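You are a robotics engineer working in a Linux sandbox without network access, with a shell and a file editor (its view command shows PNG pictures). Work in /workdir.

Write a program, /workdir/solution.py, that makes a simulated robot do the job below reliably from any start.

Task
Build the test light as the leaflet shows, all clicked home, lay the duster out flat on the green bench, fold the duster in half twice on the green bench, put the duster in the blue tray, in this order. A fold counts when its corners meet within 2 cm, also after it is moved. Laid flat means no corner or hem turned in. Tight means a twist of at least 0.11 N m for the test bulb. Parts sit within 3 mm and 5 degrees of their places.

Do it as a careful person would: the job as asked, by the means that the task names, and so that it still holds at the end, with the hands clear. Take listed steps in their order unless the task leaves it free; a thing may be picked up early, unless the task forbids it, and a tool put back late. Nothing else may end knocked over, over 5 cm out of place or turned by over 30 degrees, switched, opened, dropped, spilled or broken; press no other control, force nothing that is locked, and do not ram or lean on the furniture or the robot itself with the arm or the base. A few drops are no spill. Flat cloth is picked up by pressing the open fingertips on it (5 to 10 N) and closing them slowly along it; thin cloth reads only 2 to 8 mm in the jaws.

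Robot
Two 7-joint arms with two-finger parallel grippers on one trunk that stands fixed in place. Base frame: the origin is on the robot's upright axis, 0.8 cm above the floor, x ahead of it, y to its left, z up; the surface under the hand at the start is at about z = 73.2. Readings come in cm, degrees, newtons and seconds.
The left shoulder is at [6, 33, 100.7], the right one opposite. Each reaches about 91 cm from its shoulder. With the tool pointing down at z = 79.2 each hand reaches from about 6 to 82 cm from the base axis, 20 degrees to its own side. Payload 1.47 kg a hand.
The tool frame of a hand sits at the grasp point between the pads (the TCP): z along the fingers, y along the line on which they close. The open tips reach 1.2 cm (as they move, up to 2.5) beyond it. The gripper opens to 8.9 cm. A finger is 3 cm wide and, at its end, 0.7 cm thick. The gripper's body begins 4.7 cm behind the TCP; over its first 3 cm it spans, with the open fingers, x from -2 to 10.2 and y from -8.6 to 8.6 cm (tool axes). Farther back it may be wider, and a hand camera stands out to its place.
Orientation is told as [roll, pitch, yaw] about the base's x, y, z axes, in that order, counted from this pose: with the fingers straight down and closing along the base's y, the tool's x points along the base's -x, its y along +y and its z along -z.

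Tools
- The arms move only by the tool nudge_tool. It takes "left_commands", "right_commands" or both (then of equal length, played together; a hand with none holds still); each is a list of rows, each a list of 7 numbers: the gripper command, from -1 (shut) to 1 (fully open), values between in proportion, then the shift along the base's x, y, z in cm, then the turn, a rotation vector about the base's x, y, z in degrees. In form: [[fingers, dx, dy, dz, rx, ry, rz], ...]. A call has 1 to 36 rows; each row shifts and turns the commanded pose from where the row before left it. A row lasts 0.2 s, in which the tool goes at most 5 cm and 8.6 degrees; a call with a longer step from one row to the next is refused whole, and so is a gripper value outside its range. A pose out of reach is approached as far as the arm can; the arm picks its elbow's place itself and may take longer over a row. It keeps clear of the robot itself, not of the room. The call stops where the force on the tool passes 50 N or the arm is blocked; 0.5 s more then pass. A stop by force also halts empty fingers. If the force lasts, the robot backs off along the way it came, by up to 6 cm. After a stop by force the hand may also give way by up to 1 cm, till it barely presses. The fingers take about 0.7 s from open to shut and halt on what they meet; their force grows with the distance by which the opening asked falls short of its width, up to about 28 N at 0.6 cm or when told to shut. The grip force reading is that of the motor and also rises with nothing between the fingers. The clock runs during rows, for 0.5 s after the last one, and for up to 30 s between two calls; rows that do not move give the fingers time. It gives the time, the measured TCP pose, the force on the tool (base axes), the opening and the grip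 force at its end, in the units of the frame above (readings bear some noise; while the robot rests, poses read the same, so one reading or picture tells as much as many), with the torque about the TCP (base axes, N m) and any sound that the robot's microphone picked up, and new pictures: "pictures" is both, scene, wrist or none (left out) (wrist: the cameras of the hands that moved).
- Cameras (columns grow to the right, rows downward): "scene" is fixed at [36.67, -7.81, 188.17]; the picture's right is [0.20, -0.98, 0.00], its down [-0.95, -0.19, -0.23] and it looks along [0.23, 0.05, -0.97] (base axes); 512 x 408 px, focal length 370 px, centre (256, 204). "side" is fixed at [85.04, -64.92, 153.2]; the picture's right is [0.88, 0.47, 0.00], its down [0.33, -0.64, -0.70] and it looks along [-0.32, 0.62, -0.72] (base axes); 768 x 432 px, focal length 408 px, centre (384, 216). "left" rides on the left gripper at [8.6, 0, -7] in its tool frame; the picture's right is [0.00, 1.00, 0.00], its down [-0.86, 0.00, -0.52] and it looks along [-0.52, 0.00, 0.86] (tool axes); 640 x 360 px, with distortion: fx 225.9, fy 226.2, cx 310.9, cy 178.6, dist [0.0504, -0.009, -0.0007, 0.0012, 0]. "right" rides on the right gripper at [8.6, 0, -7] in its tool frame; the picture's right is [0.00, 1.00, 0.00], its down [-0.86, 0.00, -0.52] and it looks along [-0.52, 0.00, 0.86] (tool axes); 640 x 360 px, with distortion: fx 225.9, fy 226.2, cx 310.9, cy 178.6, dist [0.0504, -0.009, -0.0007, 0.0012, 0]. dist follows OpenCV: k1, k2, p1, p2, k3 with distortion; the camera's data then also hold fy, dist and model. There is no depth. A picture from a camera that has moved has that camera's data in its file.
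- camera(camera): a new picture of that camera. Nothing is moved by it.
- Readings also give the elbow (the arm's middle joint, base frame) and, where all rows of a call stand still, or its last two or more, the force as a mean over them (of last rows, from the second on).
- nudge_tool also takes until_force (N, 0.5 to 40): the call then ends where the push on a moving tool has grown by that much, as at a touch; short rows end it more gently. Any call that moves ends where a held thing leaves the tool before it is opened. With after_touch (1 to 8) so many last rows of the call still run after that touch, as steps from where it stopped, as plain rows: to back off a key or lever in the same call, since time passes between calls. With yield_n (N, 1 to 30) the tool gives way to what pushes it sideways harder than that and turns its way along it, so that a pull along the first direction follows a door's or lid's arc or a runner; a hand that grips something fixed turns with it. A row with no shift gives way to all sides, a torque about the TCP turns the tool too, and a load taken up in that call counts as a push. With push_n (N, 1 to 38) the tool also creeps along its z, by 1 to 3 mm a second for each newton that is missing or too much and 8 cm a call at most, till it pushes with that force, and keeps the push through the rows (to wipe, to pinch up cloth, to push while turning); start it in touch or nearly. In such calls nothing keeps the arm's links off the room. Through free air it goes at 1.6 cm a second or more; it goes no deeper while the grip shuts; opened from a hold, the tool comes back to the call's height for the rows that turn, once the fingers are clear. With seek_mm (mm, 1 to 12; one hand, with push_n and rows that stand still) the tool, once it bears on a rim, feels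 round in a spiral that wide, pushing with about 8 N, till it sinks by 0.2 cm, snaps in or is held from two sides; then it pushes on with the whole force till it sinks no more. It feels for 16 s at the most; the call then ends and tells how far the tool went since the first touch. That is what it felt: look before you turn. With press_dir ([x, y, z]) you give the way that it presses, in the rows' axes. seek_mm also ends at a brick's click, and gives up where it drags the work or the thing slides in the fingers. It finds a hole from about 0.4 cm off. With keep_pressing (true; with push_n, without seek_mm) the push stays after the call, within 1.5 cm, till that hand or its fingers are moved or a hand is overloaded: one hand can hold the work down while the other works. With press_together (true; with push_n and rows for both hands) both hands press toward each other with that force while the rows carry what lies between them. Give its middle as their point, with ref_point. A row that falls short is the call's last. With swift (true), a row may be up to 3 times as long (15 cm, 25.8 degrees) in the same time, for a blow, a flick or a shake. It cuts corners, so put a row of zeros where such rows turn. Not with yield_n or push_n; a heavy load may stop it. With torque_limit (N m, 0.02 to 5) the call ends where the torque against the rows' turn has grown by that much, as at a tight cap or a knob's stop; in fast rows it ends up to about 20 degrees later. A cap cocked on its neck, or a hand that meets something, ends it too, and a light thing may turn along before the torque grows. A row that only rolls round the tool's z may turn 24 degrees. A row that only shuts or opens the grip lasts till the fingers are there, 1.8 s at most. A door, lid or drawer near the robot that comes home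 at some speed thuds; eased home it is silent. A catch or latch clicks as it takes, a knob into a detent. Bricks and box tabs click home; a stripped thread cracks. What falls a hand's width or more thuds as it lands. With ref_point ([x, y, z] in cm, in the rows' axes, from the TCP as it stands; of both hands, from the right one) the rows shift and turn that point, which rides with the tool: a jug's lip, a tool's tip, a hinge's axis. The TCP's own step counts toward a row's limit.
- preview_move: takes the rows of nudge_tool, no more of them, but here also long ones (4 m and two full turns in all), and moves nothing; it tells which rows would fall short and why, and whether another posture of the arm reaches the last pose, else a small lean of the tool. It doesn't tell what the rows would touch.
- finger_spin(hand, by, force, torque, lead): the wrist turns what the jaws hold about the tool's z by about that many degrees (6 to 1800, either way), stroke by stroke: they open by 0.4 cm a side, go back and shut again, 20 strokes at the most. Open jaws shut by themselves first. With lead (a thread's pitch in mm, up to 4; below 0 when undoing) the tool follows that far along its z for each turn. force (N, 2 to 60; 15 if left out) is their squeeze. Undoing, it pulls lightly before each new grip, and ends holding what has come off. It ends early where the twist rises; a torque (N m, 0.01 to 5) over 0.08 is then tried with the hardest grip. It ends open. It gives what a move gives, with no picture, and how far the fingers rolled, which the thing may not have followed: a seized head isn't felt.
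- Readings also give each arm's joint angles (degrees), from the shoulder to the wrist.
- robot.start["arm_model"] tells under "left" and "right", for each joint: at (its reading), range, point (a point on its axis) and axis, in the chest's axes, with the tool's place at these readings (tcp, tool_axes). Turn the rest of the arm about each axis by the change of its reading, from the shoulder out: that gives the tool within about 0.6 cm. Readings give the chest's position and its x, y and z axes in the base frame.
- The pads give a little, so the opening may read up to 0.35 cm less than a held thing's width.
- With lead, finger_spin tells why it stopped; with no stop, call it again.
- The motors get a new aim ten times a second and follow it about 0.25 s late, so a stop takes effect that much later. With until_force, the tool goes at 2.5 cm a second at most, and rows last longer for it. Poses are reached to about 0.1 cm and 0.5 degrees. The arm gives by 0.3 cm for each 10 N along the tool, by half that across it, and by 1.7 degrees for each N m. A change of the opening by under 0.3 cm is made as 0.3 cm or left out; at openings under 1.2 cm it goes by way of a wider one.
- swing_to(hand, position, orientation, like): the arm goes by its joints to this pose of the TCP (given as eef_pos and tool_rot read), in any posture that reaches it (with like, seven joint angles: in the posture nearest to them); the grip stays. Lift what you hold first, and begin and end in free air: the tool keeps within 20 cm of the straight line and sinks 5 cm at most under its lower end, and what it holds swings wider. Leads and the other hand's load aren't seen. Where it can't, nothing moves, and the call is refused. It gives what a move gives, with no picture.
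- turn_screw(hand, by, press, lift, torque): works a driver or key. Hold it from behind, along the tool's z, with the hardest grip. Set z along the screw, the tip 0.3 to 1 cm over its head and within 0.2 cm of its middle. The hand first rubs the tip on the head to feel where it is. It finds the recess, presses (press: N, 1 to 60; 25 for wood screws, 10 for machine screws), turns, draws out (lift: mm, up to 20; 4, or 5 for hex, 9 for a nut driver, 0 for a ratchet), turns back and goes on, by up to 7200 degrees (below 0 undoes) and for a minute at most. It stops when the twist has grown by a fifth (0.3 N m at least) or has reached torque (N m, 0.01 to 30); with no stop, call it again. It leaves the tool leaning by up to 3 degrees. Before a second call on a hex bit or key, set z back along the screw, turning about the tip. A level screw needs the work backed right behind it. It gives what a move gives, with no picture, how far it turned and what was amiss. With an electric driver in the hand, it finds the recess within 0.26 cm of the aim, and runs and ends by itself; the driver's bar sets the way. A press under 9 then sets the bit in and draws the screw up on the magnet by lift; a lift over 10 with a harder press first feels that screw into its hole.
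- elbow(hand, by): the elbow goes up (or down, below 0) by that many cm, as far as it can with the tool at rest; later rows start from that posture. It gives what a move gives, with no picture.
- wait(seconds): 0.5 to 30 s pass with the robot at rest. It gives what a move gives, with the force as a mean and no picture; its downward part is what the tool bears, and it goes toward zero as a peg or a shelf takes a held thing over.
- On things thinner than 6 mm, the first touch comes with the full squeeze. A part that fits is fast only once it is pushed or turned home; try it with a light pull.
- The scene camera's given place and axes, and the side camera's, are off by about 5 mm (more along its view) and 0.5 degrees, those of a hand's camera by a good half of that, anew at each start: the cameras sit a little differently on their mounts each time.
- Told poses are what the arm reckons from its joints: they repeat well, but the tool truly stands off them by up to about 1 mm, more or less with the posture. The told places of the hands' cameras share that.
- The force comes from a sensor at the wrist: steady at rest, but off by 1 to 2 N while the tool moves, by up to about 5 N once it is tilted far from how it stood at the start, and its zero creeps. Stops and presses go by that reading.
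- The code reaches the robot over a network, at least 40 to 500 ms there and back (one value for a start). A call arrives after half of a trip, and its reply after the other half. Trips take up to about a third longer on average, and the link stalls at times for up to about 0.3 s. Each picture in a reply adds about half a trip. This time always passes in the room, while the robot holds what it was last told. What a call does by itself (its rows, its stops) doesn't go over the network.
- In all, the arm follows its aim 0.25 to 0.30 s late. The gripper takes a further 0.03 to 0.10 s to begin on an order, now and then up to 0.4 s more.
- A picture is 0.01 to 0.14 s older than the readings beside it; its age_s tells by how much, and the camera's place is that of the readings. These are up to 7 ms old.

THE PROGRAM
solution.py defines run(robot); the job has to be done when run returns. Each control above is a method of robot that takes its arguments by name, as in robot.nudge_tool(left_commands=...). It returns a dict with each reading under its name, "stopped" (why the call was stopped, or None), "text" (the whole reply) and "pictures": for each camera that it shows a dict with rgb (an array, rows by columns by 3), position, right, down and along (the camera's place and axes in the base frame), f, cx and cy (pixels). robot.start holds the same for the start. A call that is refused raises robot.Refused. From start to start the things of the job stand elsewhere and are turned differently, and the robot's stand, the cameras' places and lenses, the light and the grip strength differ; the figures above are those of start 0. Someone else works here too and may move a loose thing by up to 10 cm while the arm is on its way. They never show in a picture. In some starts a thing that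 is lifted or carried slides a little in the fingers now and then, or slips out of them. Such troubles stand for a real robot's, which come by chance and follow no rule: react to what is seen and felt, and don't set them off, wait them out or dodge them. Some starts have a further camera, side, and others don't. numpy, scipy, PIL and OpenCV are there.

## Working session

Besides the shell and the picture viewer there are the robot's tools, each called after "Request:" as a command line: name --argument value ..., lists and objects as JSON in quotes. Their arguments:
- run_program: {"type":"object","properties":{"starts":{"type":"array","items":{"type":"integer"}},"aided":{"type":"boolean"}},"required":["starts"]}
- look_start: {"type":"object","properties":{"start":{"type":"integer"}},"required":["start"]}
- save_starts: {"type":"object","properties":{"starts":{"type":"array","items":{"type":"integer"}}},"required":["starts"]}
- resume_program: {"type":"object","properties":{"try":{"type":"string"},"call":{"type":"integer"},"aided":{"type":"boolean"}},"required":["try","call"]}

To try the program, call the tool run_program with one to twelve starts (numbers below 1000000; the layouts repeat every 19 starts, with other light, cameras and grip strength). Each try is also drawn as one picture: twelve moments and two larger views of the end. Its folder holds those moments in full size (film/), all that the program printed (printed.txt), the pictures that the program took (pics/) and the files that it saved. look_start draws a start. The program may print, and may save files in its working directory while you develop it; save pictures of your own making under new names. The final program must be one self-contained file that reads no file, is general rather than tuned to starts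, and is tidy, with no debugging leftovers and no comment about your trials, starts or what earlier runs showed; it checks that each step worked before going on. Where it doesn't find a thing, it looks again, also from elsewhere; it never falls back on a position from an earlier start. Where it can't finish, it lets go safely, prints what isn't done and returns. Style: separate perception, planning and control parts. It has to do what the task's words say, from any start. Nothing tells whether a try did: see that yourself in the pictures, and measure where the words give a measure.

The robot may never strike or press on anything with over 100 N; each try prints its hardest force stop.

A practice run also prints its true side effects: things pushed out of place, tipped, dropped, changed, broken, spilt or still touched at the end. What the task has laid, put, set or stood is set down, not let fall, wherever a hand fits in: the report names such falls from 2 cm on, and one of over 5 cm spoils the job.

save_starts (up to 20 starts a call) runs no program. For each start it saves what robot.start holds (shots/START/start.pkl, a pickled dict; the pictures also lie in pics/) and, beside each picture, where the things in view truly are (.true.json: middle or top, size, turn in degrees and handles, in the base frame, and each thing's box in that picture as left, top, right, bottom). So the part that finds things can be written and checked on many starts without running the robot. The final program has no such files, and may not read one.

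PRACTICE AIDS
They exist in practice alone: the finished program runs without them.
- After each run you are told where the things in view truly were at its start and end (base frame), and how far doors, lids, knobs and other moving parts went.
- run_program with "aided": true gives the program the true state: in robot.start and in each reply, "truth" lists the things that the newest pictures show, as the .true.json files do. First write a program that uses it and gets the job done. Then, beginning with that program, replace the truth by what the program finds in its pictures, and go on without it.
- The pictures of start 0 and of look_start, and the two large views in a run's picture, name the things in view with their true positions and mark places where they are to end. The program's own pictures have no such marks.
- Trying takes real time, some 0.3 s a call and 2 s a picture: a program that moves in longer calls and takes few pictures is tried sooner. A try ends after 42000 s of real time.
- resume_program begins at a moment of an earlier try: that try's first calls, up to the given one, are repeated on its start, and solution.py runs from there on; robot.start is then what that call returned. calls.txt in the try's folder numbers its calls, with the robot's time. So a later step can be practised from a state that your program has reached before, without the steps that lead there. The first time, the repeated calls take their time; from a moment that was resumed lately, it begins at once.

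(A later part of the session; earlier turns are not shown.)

```bash
cd /workdir && ls src dev && wc -l src/*.py && cat build.sh
```

```text
dev:
base0.py
ch.py
cl0.py
crops.py
e1.py
e2.py
e3.py
e3h.py
e4.py
e5.py
e6.py
e7.py
e8.py
hooks.py
kin0.py
lay.py
lib.py
mont.py
pic.py
t1.py
t2.py
tops.py

src:
00_head.py
10_models.py
20_view.py
40_arm.py
45_space.py
60_hand.py
  106 src/00_head.py
  117 src/10_models.py
   59 src/20_view.py
   62 src/40_arm.py
  112 src/45_space.py
  133 src/60_hand.py
  589 total
#!/bin/bash
cd /workdir
if [ $# -eq 0 ]; then cat src/*.py > solution.py; else cat src/*.py dev/hooks.py "$@" > solution.py; fi
cat src/*.py dev/hooks.py > dev/lib.py
python -m py_compile solution.py
```

```bash
cd /workdir && cat src/00_head.py src/10_models.py src/20_view.py
```

```text
"""Build the test light, lay the duster flat, fold it twice and put it in the tray.

Lengths are in cm and angles in degrees. Poses are 4x4 matrices. All planning is done in the
work frame: its origin lies on the bench top under the middle of the test light's board,
x points to the back of the bench, y to the left and z up.
"""
import itertools
from dataclasses import dataclass, field

import cv2
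import numpy as np
from scipy import ndimage, optimize
from scipy.spatial import ConvexHull, cKDTree
from scipy.spatial.transform import Rotation

# ======================================================================================
# Geometry
# ======================================================================================

UP = np.array([0.0, 0.0, 1.0])
TOOL_DOWN = np.diag([-1.0, 1.0, -1.0])


class Failure(Exception):
    """A step of the job can't be finished."""


class Mishap(Exception):
    """One action went wrong; the step may look again and go on."""


def unit(v):
    v = np.asarray(v, float)
    return v / np.maximum(np.linalg.norm(v, axis=-1, keepdims=True), 1e-12)


def length(v):
    return np.linalg.norm(v, axis=-1)


def wrap(angle):
    return (angle + 180) % 360 - 180


def bearing(v):
    v = np.asarray(v)
    return np.degrees(np.arctan2(v[..., 1], v[..., 0]))


def heading(angle):
    a = np.radians(angle)
    return np.stack([np.cos(a), np.sin(a)], -1)


def at_height(xy, z):
    xy = np.asarray(xy, float)[..., :2]
    return np.concatenate([xy, np.zeros_like(xy[..., :1]) + np.asarray(z)[..., None]], -1)


def turn(vector):
    return Rotation.from_rotvec(np.asarray(vector, float), degrees=True).as_matrix()


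def turn_vector(rotation):
    return Rotation.from_matrix(rotation).as_rotvec(degrees=True)


def pose_of(position=(0, 0, 0), rotation=np.eye(3)):
    position, rotation = np.asarray(position, float), np.asarray(rotation, float)
    pose = np.zeros(np.broadcast_shapes(position.shape[:-1], rotation.shape[:-2]) + (4, 4))
    pose[..., :3, :3], pose[..., :3, 3], pose[..., 3, 3] = rotation, position, 1
    return pose


def inverse(pose):
    return np.linalg.inv(pose)


def apply(pose, points):
    return np.asarray(points, float) @ pose[:3, :3].T + pose[:3, 3]


def shifted(pose, offset):
    return pose_of(offset) @ pose


def raised(pose, dz):
    return shifted(pose, UP * dz)


def attitude(azimuth, lean=(0, 0)):
    """Tool rotation: the camera side faces `azimuth`, the fingers lean by the level vector `lean`."""
    return turn([lean[1], -lean[0], 0]) @ turn(UP * (azimuth + 180)) @ TOOL_DOWN


def azimuth_and_lean(rotation):
    axis = rotation[:3, 2]
    lean = unit(axis[:2]) * np.degrees(np.arctan2(length(axis[:2]), -axis[2]))
    return bearing(turn([-lean[1], lean[0], 0]) @ rotation[:3, 0]), lean


def grid(low, high, step):
    """Points of a level raster, indexed [x, y]."""
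    return np.stack(np.meshgrid(*(np.arange(a, b + step / 2, step) for a, b in zip(low, high)), indexing="ij"), -1)


# ======================================================================================
# Shapes of the gripper, the kit, the duster and the tray
# ======================================================================================

FULL_OPENING = 8.88
PAD_HALF_WIDTH = 1.55
BOARD_SIZE = np.array([9.0, 18.0, 2.2])
RIM_TOP = 2.8
DUSTER_SIDE = 27.4
TRAY_SIDE, TRAY_HEIGHT, TRAY_FLOOR = 20.0, 2.8, 0.4


def tip_reach(opening):
    """How far the fingertips stand beyond the TCP."""
    return np.interp(opening, [0, 2.2, 3.3, 4.39, 5.5, 6.68, 7.8, 8.88], [2.5, 2.54, 2.48, 2.37, 2.2, 1.96, 1.63, 1.22])


def tips_at(point, rotation, opening=0.0):
    """The tool pose that puts the fingertips at a point."""
    return pose_of(np.asarray(point, float) - rotation[..., :3, 2] * tip_reach(opening), rotation[..., :3, :3])


def gripper_boxes(opening):
    """Low and high corners of boxes round one half of the gripper; the other half is mirrored in y."""
    tip, pad = tip_reach(opening), opening / 2
    return np.array([[(-PAD_HALF_WIDTH, pad, tip - 4), (PAD_HALF_WIDTH, pad + 0.68, tip)],
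                     [(-0.9, pad, tip - 4), (0.9, pad + 1.25, tip - 0.85)],
                     [(-1.4, pad, tip - 5.2), (1.4, pad + 2.4, tip - 3.9)],
                     [(-1.3, 0.6 * pad, -8.5), (1.3, min(pad + 4.9, 8.6), tip - 5.2)],
                     [(-3.4, -1, -26), (3.4, 5.1, -4.3)],
                     [(-6, -1, -26), (5, 3.5, -7.4)],
                     [(5, -1, -12), (11.8, 1.9, -6)]])


def box(low, high):
    return np.array(list(itertools.product(*zip(low, high))), float)


def slab(size_x, size_y, bottom, top):
    return box((-size_x / 2, -size_y / 2, bottom), (size_x / 2, size_y / 2, top))


def lathe(*profile, angles=range(0, 360, 15)):
    """Corners of a body turned about z from (height, radius) pairs."""
    return np.concatenate([at_height(heading(np.array(angles)) * radius, z) for z, radius in profile])


def tube(inner, outer, bottom, top):
    return [lathe(*itertools.product((bottom, top), (inner, outer)), angles=(a, a + 10, a + 20)) for a in range(0, 360, 20)]


def fence(size_x, size_y, wall, bottom, top):
    x, y = size_x / 2, size_y / 2
    return [box(low, (x + wall, y + wall, top)) * [side, side, 1] for side in (1, -1)
            for low in ((x, -y - wall, bottom), (-x - wall, y, bottom))]


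def skin(pieces, step=0.4):
    """Points spread over the faces of convex pieces."""
    points = []
    for piece in pieces:
        count = int(length(np.ptp(piece, axis=0)) / step) + 1
        weights = np.array([(i, j, count - i - j) for i in range(count + 1) for j in range(count + 1 - i)]) / count
        points.append((weights @ piece[ConvexHull(piece).simplices]).reshape(-1, 3))
    points = np.concatenate(points)
    return points[np.unique(np.round(points / step), axis=0, return_index=True)[1]]


@dataclass(eq=False)
class Part:
    """A part of the kit. Its frame has the origin under its middle and z up, as it sits in the test light."""

    name: str
    pieces: list
    colour: str
    seat: np.ndarray
    grip_height: float
    is_round: bool = True
    tilts: tuple = (0, 90, 180)

    def __post_init__(self):
        self.corners = np.concatenate(self.pieces)
        self.size = np.ptp(self.corners, axis=0)
        self.skin = skin(self.pieces)

    def middle(self, pose):
        return pose[..., :3, 3] + pose[..., :3, 2] * self.size[2] / 2

    def resting(self, place, yaw, tilt):
        """Its pose on the bench top; when it lies, its foot points along `yaw`."""
        rotation = turn(UP * (yaw - 90)) @ turn([tilt, 0, 0])
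        lowest = (self.corners @ rotation[2]).min()
        return pose_of(at_height(place[:2] - rotation[:2, 2] * self.size[2] / 2, -lowest), rotation)


def tilt_of(pose):
    return np.degrees(np.arccos(np.clip(pose[..., 2, 2], -1, 1)))


GLOBE_RADIUS, GLOBE_HEIGHT = 2.25, 5.55
GLOBE = lathe(*[(GLOBE_HEIGHT + z, r) for z, r in heading(np.arange(8, 180, 20.5)) * GLOBE_RADIUS])
HOLDER = Part("bulb holder", [lathe((0, 1.9), (1.8, 1.9)), lathe((1.8, 1.7), (4, 1.7))], "dark",
              pose_of((0, 5.48, 2.2)), 2.9)
RING = Part("skirt ring", tube(1.8, 2.3, 0, 1.8), "pale", pose_of((0, 5.48, 4.0)), 1.4, tilts=(0, 90))
BULB = Part("test bulb", [lathe((0, 0.5), (0.4, 1.25), (2.4, 1.25)), lathe((2.4, 1.3), (4.6, 2.03)), GLOBE], "pale",
            pose_of((0, 5.48, 4.75)), GLOBE_HEIGHT, tilts=(0, 80))
SWITCH = Part("switch", [slab(4, 2.2, 0, 2.0), slab(2.4, 1.3, 2.0, 2.3)], "pale",
              pose_of((0, -0.24, 2.2)), 1.7, is_round=False)
FUSE = Part("fuse bridge", [slab(3.6, 1.4, 0, 2.15)], "dark",
            pose_of((1.97, -5.52, 2.2), turn(UP * 90)), 1.7, is_round=False)
PROBE = Part("probe terminal", [lathe((0, 0.7), (2.2, 0.7))], "blue", pose_of((-2.0, -6.9, 2.2)), 1.7)
NEON = Part("pilot neon", [lathe((0, 0.7), (1.4, 0.7), (1.75, 0.6), (2.0, 0.36), (2.1, 0.1))], "red",
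            pose_of((-2.0, -3.9, 2.2)), 1.3, tilts=(0, 90))
KIT = (HOLDER, RING, BULB, SWITCH, FUSE, PROBE, NEON)
BOARD = slab(*BOARD_SIZE[:2], 0, BOARD_SIZE[2])


# ======================================================================================
# Perception
# ======================================================================================


class View:
    """One picture with the camera that took it, placed in the work frame."""

    def __init__(self, picture, pose, tool=None, opening=None):
        self.rgb = np.ascontiguousarray(picture["rgb"])
        self.focal = np.array([picture["f"], picture.get("fy", picture["f"])])
        self.centre = np.array([picture["cx"], picture["cy"]])
        self.distortion = np.array(picture.get("dist", np.zeros(5)), float)
        self.pose, self.tool, self.opening = pose, tool, opening

    @staticmethod
    def told_pose(picture):
        axes = np.column_stack([picture["right"], picture["down"], picture["along"]])
        return pose_of(picture["position"], turn(turn_vector(axes)))

    @property
    def eye(self):
        return self.pose[:3, 3]

    def project(self, points):
        local = (np.asarray(points, float) - self.eye) @ self.pose[:3, :3]
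        x, y = np.moveaxis(local[..., :2] / np.maximum(local[..., 2:], 0.2), -1, 0)
        k1, k2, p1, p2, k3 = self.distortion
        r = np.minimum(x * x + y * y, 4)
        gain = 1 + r * (k1 + r * (k2 + r * k3)) + 2 * np.clip(p1 * y + p2 * x, -0.1, 0.1)
        return np.stack([x * gain + p2 * r, y * gain + p1 * r], -1) * self.focal + self.centre

    def rays(self, pixels):
        flat = ((np.asarray(pixels, float) - self.centre) / self.focal).reshape(-1, 1, 2)
        ideal = cv2.undistortPoints(flat, np.eye(3), self.distortion).reshape(np.shape(pixels))
        return unit(at_height(ideal, 1)) @ self.pose[:3, :3].T

    def on_level(self, pixels, z):
        """Where the pixels' rays meet the level plane at height z."""
        rays = self.rays(pixels)
        return self.eye + rays * (z - self.eye[2]) / np.minimum(rays[..., 2:], -1e-3)

    def unhidden(self):
        """1 where the picture shows the room, 0 where the hand's own fingers are in the way."""
        mask = np.ones(self.rgb.shape[:2], np.uint8)
        if self.tool is not None:
            for corners, side in itertools.product(gripper_boxes(self.opening)[:5], (1, -1)):
                pixels = self.project(apply(self.tool, box(*corners) * [1, side, 1]))
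                cv2.fillConvexPoly(mask, cv2.convexHull(np.clip(pixels, -4000, 4000).astype(np.int32)), 0)
        return cv2.erode(mask, np.ones((9, 9), np.uint8), borderValue=0).astype(np.float32)

    def sample(self, image, points, outside=0.0):
        """Values of an image of this view at the given points."""
        pixels = self.project(points).astype(np.float32)
        table = pixels.reshape(-1, pixels.shape[-2], 2)
        values = cv2.remap(image, table, None, cv2.INTER_LINEAR, borderValue=(outside,) * 4)
        return values.reshape(pixels.shape[:-1] + image.shape[2:])
```

```bash
cd /workdir && cat src/40_arm.py src/45_space.py src/60_hand.py
```

```text
# ======================================================================================
# Planning
# ======================================================================================


class Arm:
    """Kinematics of one arm in the base frame, for many postures at once."""

    def __init__(self, start, side):
        model, chest = start["arm_model"][side], np.array(start["chest position"])
        self.zero = np.array(model["at"])
        self.low, self.high = np.array(model["range"]).T
        self.points, self.axes = np.array(model["point"]) + chest, unit(model["axis"])
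        self.tool = pose_of(np.array(model["tcp"]) + chest, turn(turn_vector(np.array(model["tool_axes"]).T)))
        self.shoulder = self.points[0]

    def chain(self, joints):
        """Tool poses, joint places and joint axes for postures of shape (n, 7)."""
        motion = np.broadcast_to(np.eye(4), (len(joints), 4, 4))
        places, axes = [], []
        for point, axis, angle in zip(self.points, self.axes, (joints - self.zero).T):
            places.append(motion[:, :3, :3] @ point + motion[:, :3, 3])
            axes.append(motion[:, :3, :3] @ axis)
            rotation = turn(angle[:, None] * axis)
            motion = motion @ pose_of(point - rotation @ point, rotation)
        return motion @ self.tool, np.stack(places, 1), np.stack(axes, 1)

    def refine(self, joints, poses, rounds, ease=np.ones(7)):
        """Moves the postures toward the tool poses, and tells which get there with room to spare."""
        for _ in range(rounds):
            tool, places, axes = self.chain(joints)
            twist = np.radians(turn_vector(poses[:, :3, :3] @ np.swapaxes(tool[:, :3, :3], 1, 2)))
            error = np.concatenate([(poses[:, :3, 3] - tool[:, :3, 3]) / 30, twist], 1)
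            rates = np.concatenate([np.cross(axes, tool[:, None, :3, 3] - places) / 30, axes], 2) * ease[:, None]
            normal = rates @ np.swapaxes(rates, 1, 2) + 1e-3 * np.eye(7)
            step = ease * np.degrees(np.linalg.solve(normal, rates @ error[..., None])[..., 0])
            joints = joints + step * np.minimum(1, 20 / (np.abs(step).max(1, keepdims=True) + 1e-9))
        inside = np.all((joints > self.low + 6) & (joints < self.high - 6), 1)
        return joints, inside & (length(error) < 2e-3) & (joints[:, 3] > 24) & (joints[:, 3] < 168)

    def solve(self, poses):
        """Elbow-up postures for tool poses (n, 4, 4), and which of them are reached."""
        joints = np.tile([0.0, 15, 0, 105, 0, 60, 0], (len(poses), 1))
        wrist = poses[:, :3, 3] - 24 * poses[:, :3, 2]
        joints[:, 0] = bearing(wrist - self.shoulder) * np.sign(self.axes[0, 2])
        tool, _, axes = self.chain(joints)
        roll = np.swapaxes(tool[:, :3, :3], 1, 2) @ poses[:, :3, :3]
        sense = np.sign(np.sum(axes[:, 6] * tool[:, :3, 2], 1))
        joints[:, 6] = sense * np.degrees(np.arctan2(roll[:, 1, 0] - roll[:, 0, 1], roll[:, 0, 0] + roll[:, 1, 1]))
        return self.refine(joints, poses, 16, np.array([1, 1, 0.5, 1, 1, 1, 1]))

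    def follow(self, joints, poses):
        """The postures that the arm passes from `joints` along the poses, or None if it can't follow them."""
        postures = [np.array([joints], float)]
        for pose in poses:
            posture, reached = self.refine(postures[-1], pose[None], 4)
            if not reached[0]:
                return None
            postures.append(posture)
        return np.concatenate(postures)


class Space:
    """The obstacles on the bench and the wall beside it, and ways for a hand among them."""

    def __init__(self, points, wall):
        self.points, self.wall = points.astype(np.float32), wall
        self.tree = cKDTree(points)

    def clearance(self, poses, opening, load=None):
        """Distance of the gripper and its load (points in the tool frame) from the obstacles, up to 3 cm."""
        boxes = gripper_boxes(opening).astype(np.float32)
        middles, halves = boxes.mean(1)[:, None], np.diff(boxes, axis=1) / 2
        bulk = np.concatenate([box(*corners) * [1, side, 1] for corners in boxes[2:] for side in (1, -1)])
        gaps = []
        for pose in poses:
            outline = apply(pose, bulk)
            gap = min(3.0, 3 * outline[:, 2].min(), self.wall - 1 - outline[:, 1].max())
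            local = (self.points - pose[:3, 3].astype(np.float32)) @ pose[:3, :3].astype(np.float32)
            local[:, 1] = np.abs(local[:, 1])
            local = local[(local[:, 2] < 5.5) & (local[:, 1] < 11.5) & (np.abs(local[:, 0] - 3) < 12)]
            beyond = np.abs(local - middles) - halves
            gap = (length(np.maximum(beyond, 0)) + np.minimum(beyond.max(-1), 0)).min(initial=gap)
            if load is not None:
                carried = apply(pose, load)
                gap = min(gap, carried[:, 2].min(), self.tree.query(carried, distance_upper_bound=3)[0].min())
            gaps.append(gap)
        return np.array(gaps)

    def elbow_room(self, hand, joints):
        """How far the arm's middle joints keep from the wall."""
        return self.wall - apply(inverse(hand.frame), hand.arm.chain(joints)[1][:, 2:6])[..., 1].max(1)

    def strain(self, hand, poses):
        """A cost for holding each pose: it grows near the arm's limits and is infinite beyond them."""
        joints, reached = hand.arm.solve(hand.frame @ np.asarray(poses))
        spare = np.minimum(joints - hand.arm.low, hand.arm.high - joints)
        spare[:, 3] = np.minimum(joints[:, 3] - 22, 172 - joints[:, 3])
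        cost = np.sum(np.maximum(30 - spare, 0) ** 2, 1) / 300
        return np.where(reached & (spare[:, 3] > 6) & (self.elbow_room(hand, joints) > 13), cost, np.inf)

    def best(self, hand, options, costs, opening, margin, roomy=1.0):
        """Index and cost of the cheapest option (a list of poses) that the hand reaches clear of everything."""
        options, costs = np.asarray(options), np.asarray(costs, float)
        order, choice, lowest = np.argsort(costs), None, np.inf
        for first in range(0, len(order), 40):
            batch = order[first:first + 40]
            batch = batch[costs[batch] < lowest]
            if not len(batch):
                break
            strains = self.strain(hand, options[batch].reshape(-1, 4, 4)).reshape(len(batch), -1).max(1)
            for index, cost in zip(batch, costs[batch] + strains):
                if cost < lowest:
                    gap = self.clearance(options[index], opening).min()
                    cost += 3 * max(roomy - gap, 0)
                    if gap >= margin and cost < lowest:
                        choice, lowest = index, cost
        return choice, lowest

    def can_follow(self, hand, poses):
        postures = hand.arm.follow(hand.read("joint angles"), hand.frame @ np.asarray(poses))
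        if postures is None:
            return False
        room = self.elbow_room(hand, postures)
        return room.min() > min(12, room[0] - 0.3)

    def route(self, hand, goal, opening, load=None):
        """Stations of the lowest clear way to the goal that the arm can follow, or None."""
        start = hand.aim
        margin = min(1.5, self.clearance([start, goal], opening, load).min() - 0.15)
        for inward, level in sorted(itertools.product((0, 0.25, 0.6, 1), (0, 9, 13, 17, 21, 26)), key=lambda k: 20 * k[0] + k[1]):
            stations = []
            for end in (start, goal):
                arm = end[:2, 3] - hand.shoulder[:2]
                lifted = raised(end, max(level - end[2, 3], 0))
                stations.append(shifted(lifted, at_height(inward * (unit(arm) * 50 - arm), 0)))
            poses = hand.path(start, stations + [goal], 2.5)
            if self.clearance(poses, opening, load).min() >= margin and self.can_follow(hand, poses):
                return stations + [goal]
        return None

    def hides(self, eyes, target):
        """Whether an obstacle stands between each eye and the target."""
        lines = target + unit(eyes - target)[:, None] * np.arange(1.5, 14, 0.5)[:, None]
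        return self.tree.query(lines, distance_upper_bound=1)[0].min(1) < 0.9

    def viewpoint(self, hand, points, distance, direction=UP, roll=None):
        """A tool pose from which the camera sees the points, from about that distance and direction."""
        target = np.mean(points, 0)
        outward, camera = hand.outward(target), hand.camera_model()
        unhidden = cv2.erode(camera.unhidden(), np.ones((15, 15), np.uint8))
        sights = unit([(x, y, 1) for x in (0, -0.4, 0.4) for y in (-0.2, -0.42, 0.03)]) @ hand.mount[:3, :3].T
        present = wrap(azimuth_and_lean(hand.aim)[0] - outward)
        poses, costs = [], []
        for azimuth in range(-140, 141, 20):
            side, away = heading(outward + azimuth), heading(outward)
            turning = abs(azimuth - present) / 150 if roll is None else abs(azimuth - roll) / 25
            for lean, sight, far in itertools.product((0 * side, 18 * side, 35 * side, -15 * side, 20 * away, 38 * away),
                                                      sights, (1, 1.25)):
                rotation = attitude(outward + azimuth, lean)
                ray = rotation @ sight
                poses.append(pose_of(target - ray * distance * far - rotation @ hand.mount[:3, 3], rotation))
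                costs.append(turning + length(lean) / 70 + 12 * length(ray + unit(direction)) ** 2 + 5 * (far - 1)
                             + abs(sight[1]))
        poses, costs = np.array(poses), np.array(costs)
        seen = camera.sample(unhidden, (np.asarray(points) - poses[:, None, :3, 3]) @ poses[:, :3, :3]).mean(1)
        costs += 3 * self.hides((poses @ hand.mount)[:, :3, 3], target) + 40 * (1 - seen)
        costs[poses[:, 2, 3] < 6] = np.inf
        choice, _ = self.best(hand, poses[:, None], costs, FULL_OPENING, 1.5)
        if choice is None:
            raise Mishap("the hand's camera can't be brought there")
        return poses[choice]


# ======================================================================================
# Control
# ======================================================================================


class Link:
    """The connection to the robot; it keeps the newest readings and the sounds heard."""

    def __init__(self, robot):
        self.robot, self.reading = robot, robot.start

    def call(self, name, **arguments):
        try:
            reply = getattr(self.robot, name)(**arguments)
        except self.robot.Refused as refusal:
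            raise Mishap(f"{name} was refused: {refusal}") from None
        if "left_eef_pos" in reply:
            self.reading = reply
        return reply


class Hand:
    """Moves one hand and takes pictures with its camera, all in the work frame."""

    def __init__(self, link, side):
        self.link, self.side = link, side
        self.arm = Arm(link.robot.start, side)
        self.frame = np.eye(4)
        self.asked = FULL_OPENING
        self.told_mount = inverse(self.pose) @ View.told_pose(link.robot.start["pictures"][side])
        self.mount = self.told_mount
        self.commanded = None

    def read(self, name):
        return np.array(self.link.reading[f"{self.side}_{name}"])

    @property
    def pose(self):
        rotation = Rotation.from_euler("xyz", self.read("tool_rot"), degrees=True).as_matrix() @ TOOL_DOWN
        return inverse(self.frame) @ pose_of(self.read("eef_pos"), rotation)

    @property
    def aim(self):
        """The pose that the next row starts from."""
        if self.commanded is not None and length(self.commanded[:3, 3] - self.read("eef_pos")) < 0.25:
            return inverse(self.frame) @ self.commanded
        return self.pose

    @property
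    def opening(self):
        return float(self.read("gripper_width"))

    @property
    def shoulder(self):
        return apply(inverse(self.frame), self.arm.shoulder)

    def outward(self, point):
        return bearing(np.asarray(point)[..., :2] - self.shoulder[:2])

    def way(self, start, end, step, least=1):
        """Poses from start to end, turning the wrist the way round that keeps it off its stops."""
        ends = []
        for pose in (start, end):
            (azimuth, lean), middle = azimuth_and_lean(pose), self.outward(pose[:3, 3])
            ends.append(np.r_[pose[:3, 3], middle + wrap(azimuth - middle), lean])
        change = ends[1] - ends[0]
        count = int(np.ceil(max(least, length(change[:3]) / step, (abs(change[3]) + length(change[4:])) / 8.4)))
        return [pose_of(s[:3], attitude(s[3], s[4:])) for s in np.linspace(*ends, count + 1)[1:]]

    def path(self, start, stations, step):
        poses = [start]
        for station in stations:
            if len(poses) == 1 or not np.allclose(station, poses[-1]):
                poses += self.way(poses[-1], station, step)
        return poses

    def row(self, start, end, opening=None):
        """One row of a move, in the robot's axes."""
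        if opening is not None:
            self.asked = opening
        shift = self.frame[:3, :3] @ (end[:3, 3] - start[:3, 3])
        twist = self.frame[:3, :3] @ turn_vector(end[:3, :3] @ start[:3, :3].T)
        return [float(v) for v in (np.clip(2 * self.asked / FULL_OPENING - 1, -1, 1), *shift, *twist)]

    def play(self, rows, **options):
        for first in range(0, len(rows), 36):
            reply = self.link.call("nudge_tool", **{f"{self.side}_commands": rows[first:first + 36]}, **options)
            if reply["stopped"] or "push_n" in options:
                self.commanded = None
            if reply["stopped"]:
                break
        return reply

    def move(self, *stations, opening=None, step=4.5, **options):
        """Straight moves through the stations; an unasked stop is a mishap."""
        poses = self.path(self.aim, stations, step)
        self.commanded = self.frame @ poses[-1]
        reply = self.play([self.row(a, b, opening) for a, b in zip(poses, poses[1:])], **options)
        if reply["stopped"] and not ("until_force" in options and "asked" in reply["stopped"]):
            raise Mishap(reply["stopped"])
        return reply

    def fingers(self, *openings, **options):
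        """Drives the fingers through the openings, a row each, with the hand at rest."""
        return self.play([self.row(np.eye(4), np.eye(4), opening) for opening in openings], **options)

    def swing(self, pose):
        """Goes to the pose by the joints, ending with the elbow up."""
        target = self.commanded = self.frame @ pose
        angles = Rotation.from_matrix(target[:3, :3] @ TOOL_DOWN).as_euler("xyz", degrees=True)
        reply = self.link.call("swing_to", hand=self.side, position=target[:3, 3].tolist(),
                               orientation=angles.tolist(), like=self.arm.solve(target[None])[0][0].tolist())
        if reply["stopped"]:
            raise Mishap(reply["stopped"])

    def travel(self, space, goal, opening=None, load=None):
        """Goes to the goal by a way that is clear of the obstacles."""
        width = max(self.opening, opening or 0)
        stations = space.route(self, goal, width, load)
        if stations is None:
            raise Mishap("there is no clear way for the hand")
        self.move(*stations, opening=opening, step=4.5 if load is None else 3)

    def camera_model(self):
        """The hand's camera in the tool frame, with the fingers open."""
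        return View(self.link.robot.start["pictures"][self.side], self.mount, np.eye(4), FULL_OPENING)

    def view(self):
        picture = self.link.call("camera", camera=self.side)["pictures"][self.side]
        tool = inverse(self.frame) @ View.told_pose(picture) @ inverse(self.told_mount)
        return View(picture, tool @ self.mount, tool, self.opening)
```

```bash
cd /workdir && cat dev/hooks.py dev/e8.py dev/mont.py dev/e3h.py && ls runs/059_start1 runs/059_start1/v && ls shots/0 shots/0/pics
```

```text
# ---------------- dev hooks ----------------
import os,time,json,glob,pickle
np.set_printoptions(precision=2,suppress=True,linewidth=190)
_T0=time.time(); _LOG=open('log.txt','w') if 'runs' in os.getcwd() else None
def log(*a): print('%4.0f'%(time.time()-_T0),*a,file=_LOG,flush=True)
def start_id(): return int(os.getcwd().split('start')[-1].split('_')[0])
def shot_truth(i):
    T={}
    for f in glob.glob(f'/workdir/shots/{i}/pics/*.true.json'):
        for t in json.load(open(f))['things']:
            if t['name']=='blue tray' and 'top' not in t: continue
            T[t['name']]=t
    return T
def true_frame(T):
    b=T['green bench']; return pose_of(b['top'],turn(UP*(b['yaw']+90)))@pose_of([-12.39,18.32,0])
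TRUTH={}; _N=[0]
_call=Link.call
def _logged(self,name,**kw):
    _N[0]+=1
    try: r=_call(self,name,**kw)
    except Mishap as e: log('   #',_N[0],e); raise
    for t in r.get('truth') or []:
        if t['name']=='blue tray' and 'top' not in t: continue
        TRUTH[t['name']]=t
    if r.get('stopped') and 'asked' not in r['stopped'] and 'seek_mm' not in kw: log('   #',_N[0],name,'STOPPED',r['stopped'])
    return r
Link.call=_logged
_V=[0]
def keep(v,tag,**extra):
    os.makedirs('v',exist_ok=True)
    d=dict(png=cv2.imencode('.png',v.rgb[...,::-1])[1],f=v.focal[0],fy=v.focal[1],cx=v.centre[0],cy=v.centre[1],dist=v.distortion,pose=v.pose,tool=v.tool,opening=v.opening,truth=dict(TRUTH),call=_N[0],**extra)
    pickle.dump(d,open('v/%03d_%s.pkl'%(_V[0],tag),'wb')); _V[0]+=1
def loadv(f):
    d=pickle.load(open(f,'rb')); d['rgb']=cv2.imdecode(d['png'],1)[...,::-1]; v=View(d,d['pose'],d['tool'],d['opening']); v.d=d; return v
def extra(r): return ' | '.join(l.split('; the commanded')[0] for l in r['text'].split('\n') if not l.startswith(('left_','right_','chest','clock','right joints','left joints','stops so far')))
def fix_start(robot):
    """resume support"""
    d=pickle.load(open(f'/workdir/shots/{start_id()%19}/start.pkl','rb'))
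    if 'arm_model' not in robot.start or robot.start.get('clock',1)>0:
        r=robot.wait(seconds=1); r['arm_model']=d['arm_model']
        r['pictures']={c:robot.camera(camera=c)['pictures'][c] for c in('left','right','scene')}
        robot.start=r
def rig(robot):
    fix_start(robot)
    L=Link(robot); T=shot_truth(start_id()); F=true_frame(T); TRUTH.update(T)
    l,r=Hand(L,'left'),Hand(L,'right'); l.frame=r.frame=F
    for h in (l,r): h.asked=0 if h.read('grasp_force')>8 else h.opening
    for t in robot.start.get('truth') or []:
        if t['name']!='blue tray': TRUTH[t['name']]=t
    return L,l,r,F
def tipp(p,R,w): return pose_of(np.array(p,float)-R[:,2]*tip_reach(w),R)
def heard(r): return ' '.join(l for l in r['text'].split('\n') if l.startswith('heard'))
TN={HOLDER:'bulb holder',RING:'skirt ring',BULB:'test bulb',SWITCH:'switch module',FUSE:'fuse bridge',PROBE:'probe terminal',NEON:'pilot neon'}
def run(robot):
    L,l,r,F=rig(robot); pos=lambda n:apply(inverse(F),TRUTH[n]['centre'])
    pts=[skin([BOARD]),skin([box((25,-18,0),(40,24,27)),box((-18,-50,0),(12,-17,6)),box((-13,45,0),(7,65,3)),slab(24,24,0,6)+pos('duster')*[1,1,0]],1)]
    for p,n in TN.items(): pts.append(skin([slab(*[max(p.size)*.8]*2,0,2*pos(n)[2])])+pos(n)*[1,1,0])
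    S=Space(np.concatenate(pts),68.5)
    try:
        ready(l,r); h=l if length(r.shoulder[:2]-[0,5])>68 and length(l.shoulder[:2]-[0,5])<68 else r
        if h is r: l.travel(S,easy(l,[-5,47,22],0))
        def look(tag,points,dist,d=UP,roll=None,S2=None,**e):
            t=time.process_time(); P=(S2 or S).viewpoint(h,points,dist,d,roll); t1=time.process_time(); h.travel(S,P,8.88); L.call('wait',seconds=.5); v=h.view(); keep(v,tag,frame=F,mount=h.mount,**e)
            log(tag,'%.1f %.1f'%(t1-t,time.process_time()-t1),L.reading['clock'],unit(v.eye-np.mean(points,0)),unit(d),(h.read('joint angles')-h.arm.solve((F@P)[None])[0][0]).round(0))
        o=h.outward([0,0])
        for x in(-11,12): look('survey',slab(20,50,0,1)+[x,2,0],32,unit([-.15,0,1]))
        for roll,a in((-110,180),(-55,-90),(0,None),(55,180),(110,90)):
            look('cal',BOARD[1::2],17,UP if a is None else unit([*heading(o+a)*.55,1]),roll)
        for p,n in TN.items():
            c=pos(n); look(n.split()[-1],slab(5,5,-1,1)+c,15,c=c)
            if p in(FUSE,PROBE,NEON):
                y=TRUTH[n]['yaw']-bearing(F[:3,0])+(90 if p is FUSE else 0)
                for a in(0,180): look(n.split()[-1],slab(3,3,-1,1)+c,14,unit([*heading(y+a),1]),c=c)
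    except Exception as e: log('EXC',repr(e))
import cv2, numpy as np, sys
def mont(ims, cols, scale=1.0, labels=None):
    h=max(i.shape[0] for i in ims); w=max(i.shape[1] for i in ims)
    rows=(len(ims)+cols-1)//cols
    out=np.zeros((rows*h,cols*w,3),np.uint8)
    for k,i in enumerate(ims):
        if i.ndim==2: i=cv2.cvtColor(i,cv2.COLOR_GRAY2BGR)
        r,c=divmod(k,cols); out[r*h:r*h+i.shape[0],c*w:c*w+i.shape[1]]=i
        if labels: cv2.putText(out,str(labels[k]),(c*w+4,r*h+16),0,0.55,(0,0,255),2)
    if scale!=1: out=cv2.resize(out,None,fx=scale,fy=scale,interpolation=cv2.INTER_CUBIC if scale>1 else cv2.INTER_AREA)
    return out
if __name__=='__main__':
    out=sys.argv[1]; cols=int(sys.argv[2]); sc=float(sys.argv[3]); fs=sys.argv[4:]
    cv2.imwrite(out,mont([cv2.imread(f) for f in fs],cols,sc,[f[-28:] for f in fs]))
def setup(robot):
    L,l,r,F=rig(robot)
    pos=lambda n:apply(inverse(F),TRUTH[n]['centre'])
    def rep(tag,x,see=False,n='test bulb'):
        s=''
        if see: l.view(); s=f"B {pos(n)[2]:.1f} {TRUTH[n]['yaw']} H {pos('bulb holder')[2]:.1f} {TRUTH['bulb holder']['yaw']} rel {wrap(TRUTH[n]['yaw']-TRUTH['bulb holder']['yaw'])}"
        log(tag,r.pose[:3,3],'%.1f'%azimuth_and_lean(r.pose)[0],'F',r.read('wrist_force'),'T',r.read('ft_torque')[2],heard(x),s); return x
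    def rel(d=(0,0,0),a=0,n=1,**o): return r.play([r.row(np.eye(4),pose_of(d,turn(-UP*a)))]*n,**o)
    return L,l,r,rep,rel
def force(h): return h.frame[:3,:3].T@h.read('wrist_force')
def bear(h,target,xy=None,verbose=False):
    sounds=''
    for i in range(10):
        f=force(h); miss=target-f[2]
        if abs(miss)<2 and length(f[:2])<2: break
        arm=h.pose[:3,3]-h.shoulder; d=length(arm[:2])
        give=(d*UP-arm[2]*unit(arm*[1,1,0]))*d/4.5e4
        step=-give*np.clip(miss,-9,9)+np.r_[f[:2],0]/30
        x=h.play([h.row(np.eye(4),pose_of(step/3))]*3); sounds+=heard(x)
        if verbose: log('   bear',h.pose[:3,3],force(h),heard(x))
    L=h.link; L.reading['text']+='\n'+sounds
    return L.reading
runs/059_start1:
calls.txt
film
film.png
log.txt
pics
printed.txt
solution.py
v

runs/059_start1/v:
000_survey.pkl
001_survey.pkl
002_cal.pkl
003_cal.pkl
004_cal.pkl
005_cal.pkl
006_cal.pkl
007_holder.pkl
008_ring.pkl
009_bulb.pkl
010_module.pkl
011_bridge.pkl
012_bridge.pkl
013_bridge.pkl
014_terminal.pkl
015_terminal.pkl
016_terminal.pkl
017_neon.pkl
018_neon.pkl
019_neon.pkl
shots/0:
pics
start.pkl

shots/0/pics:
000_left.json
000_left.png
000_left.true.json
000_right.json
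000_right.png
000_right.true.json
000_scene.json
000_scene.png
000_scene.true.json
000_side.json
000_side.png
000_side.true.json
```

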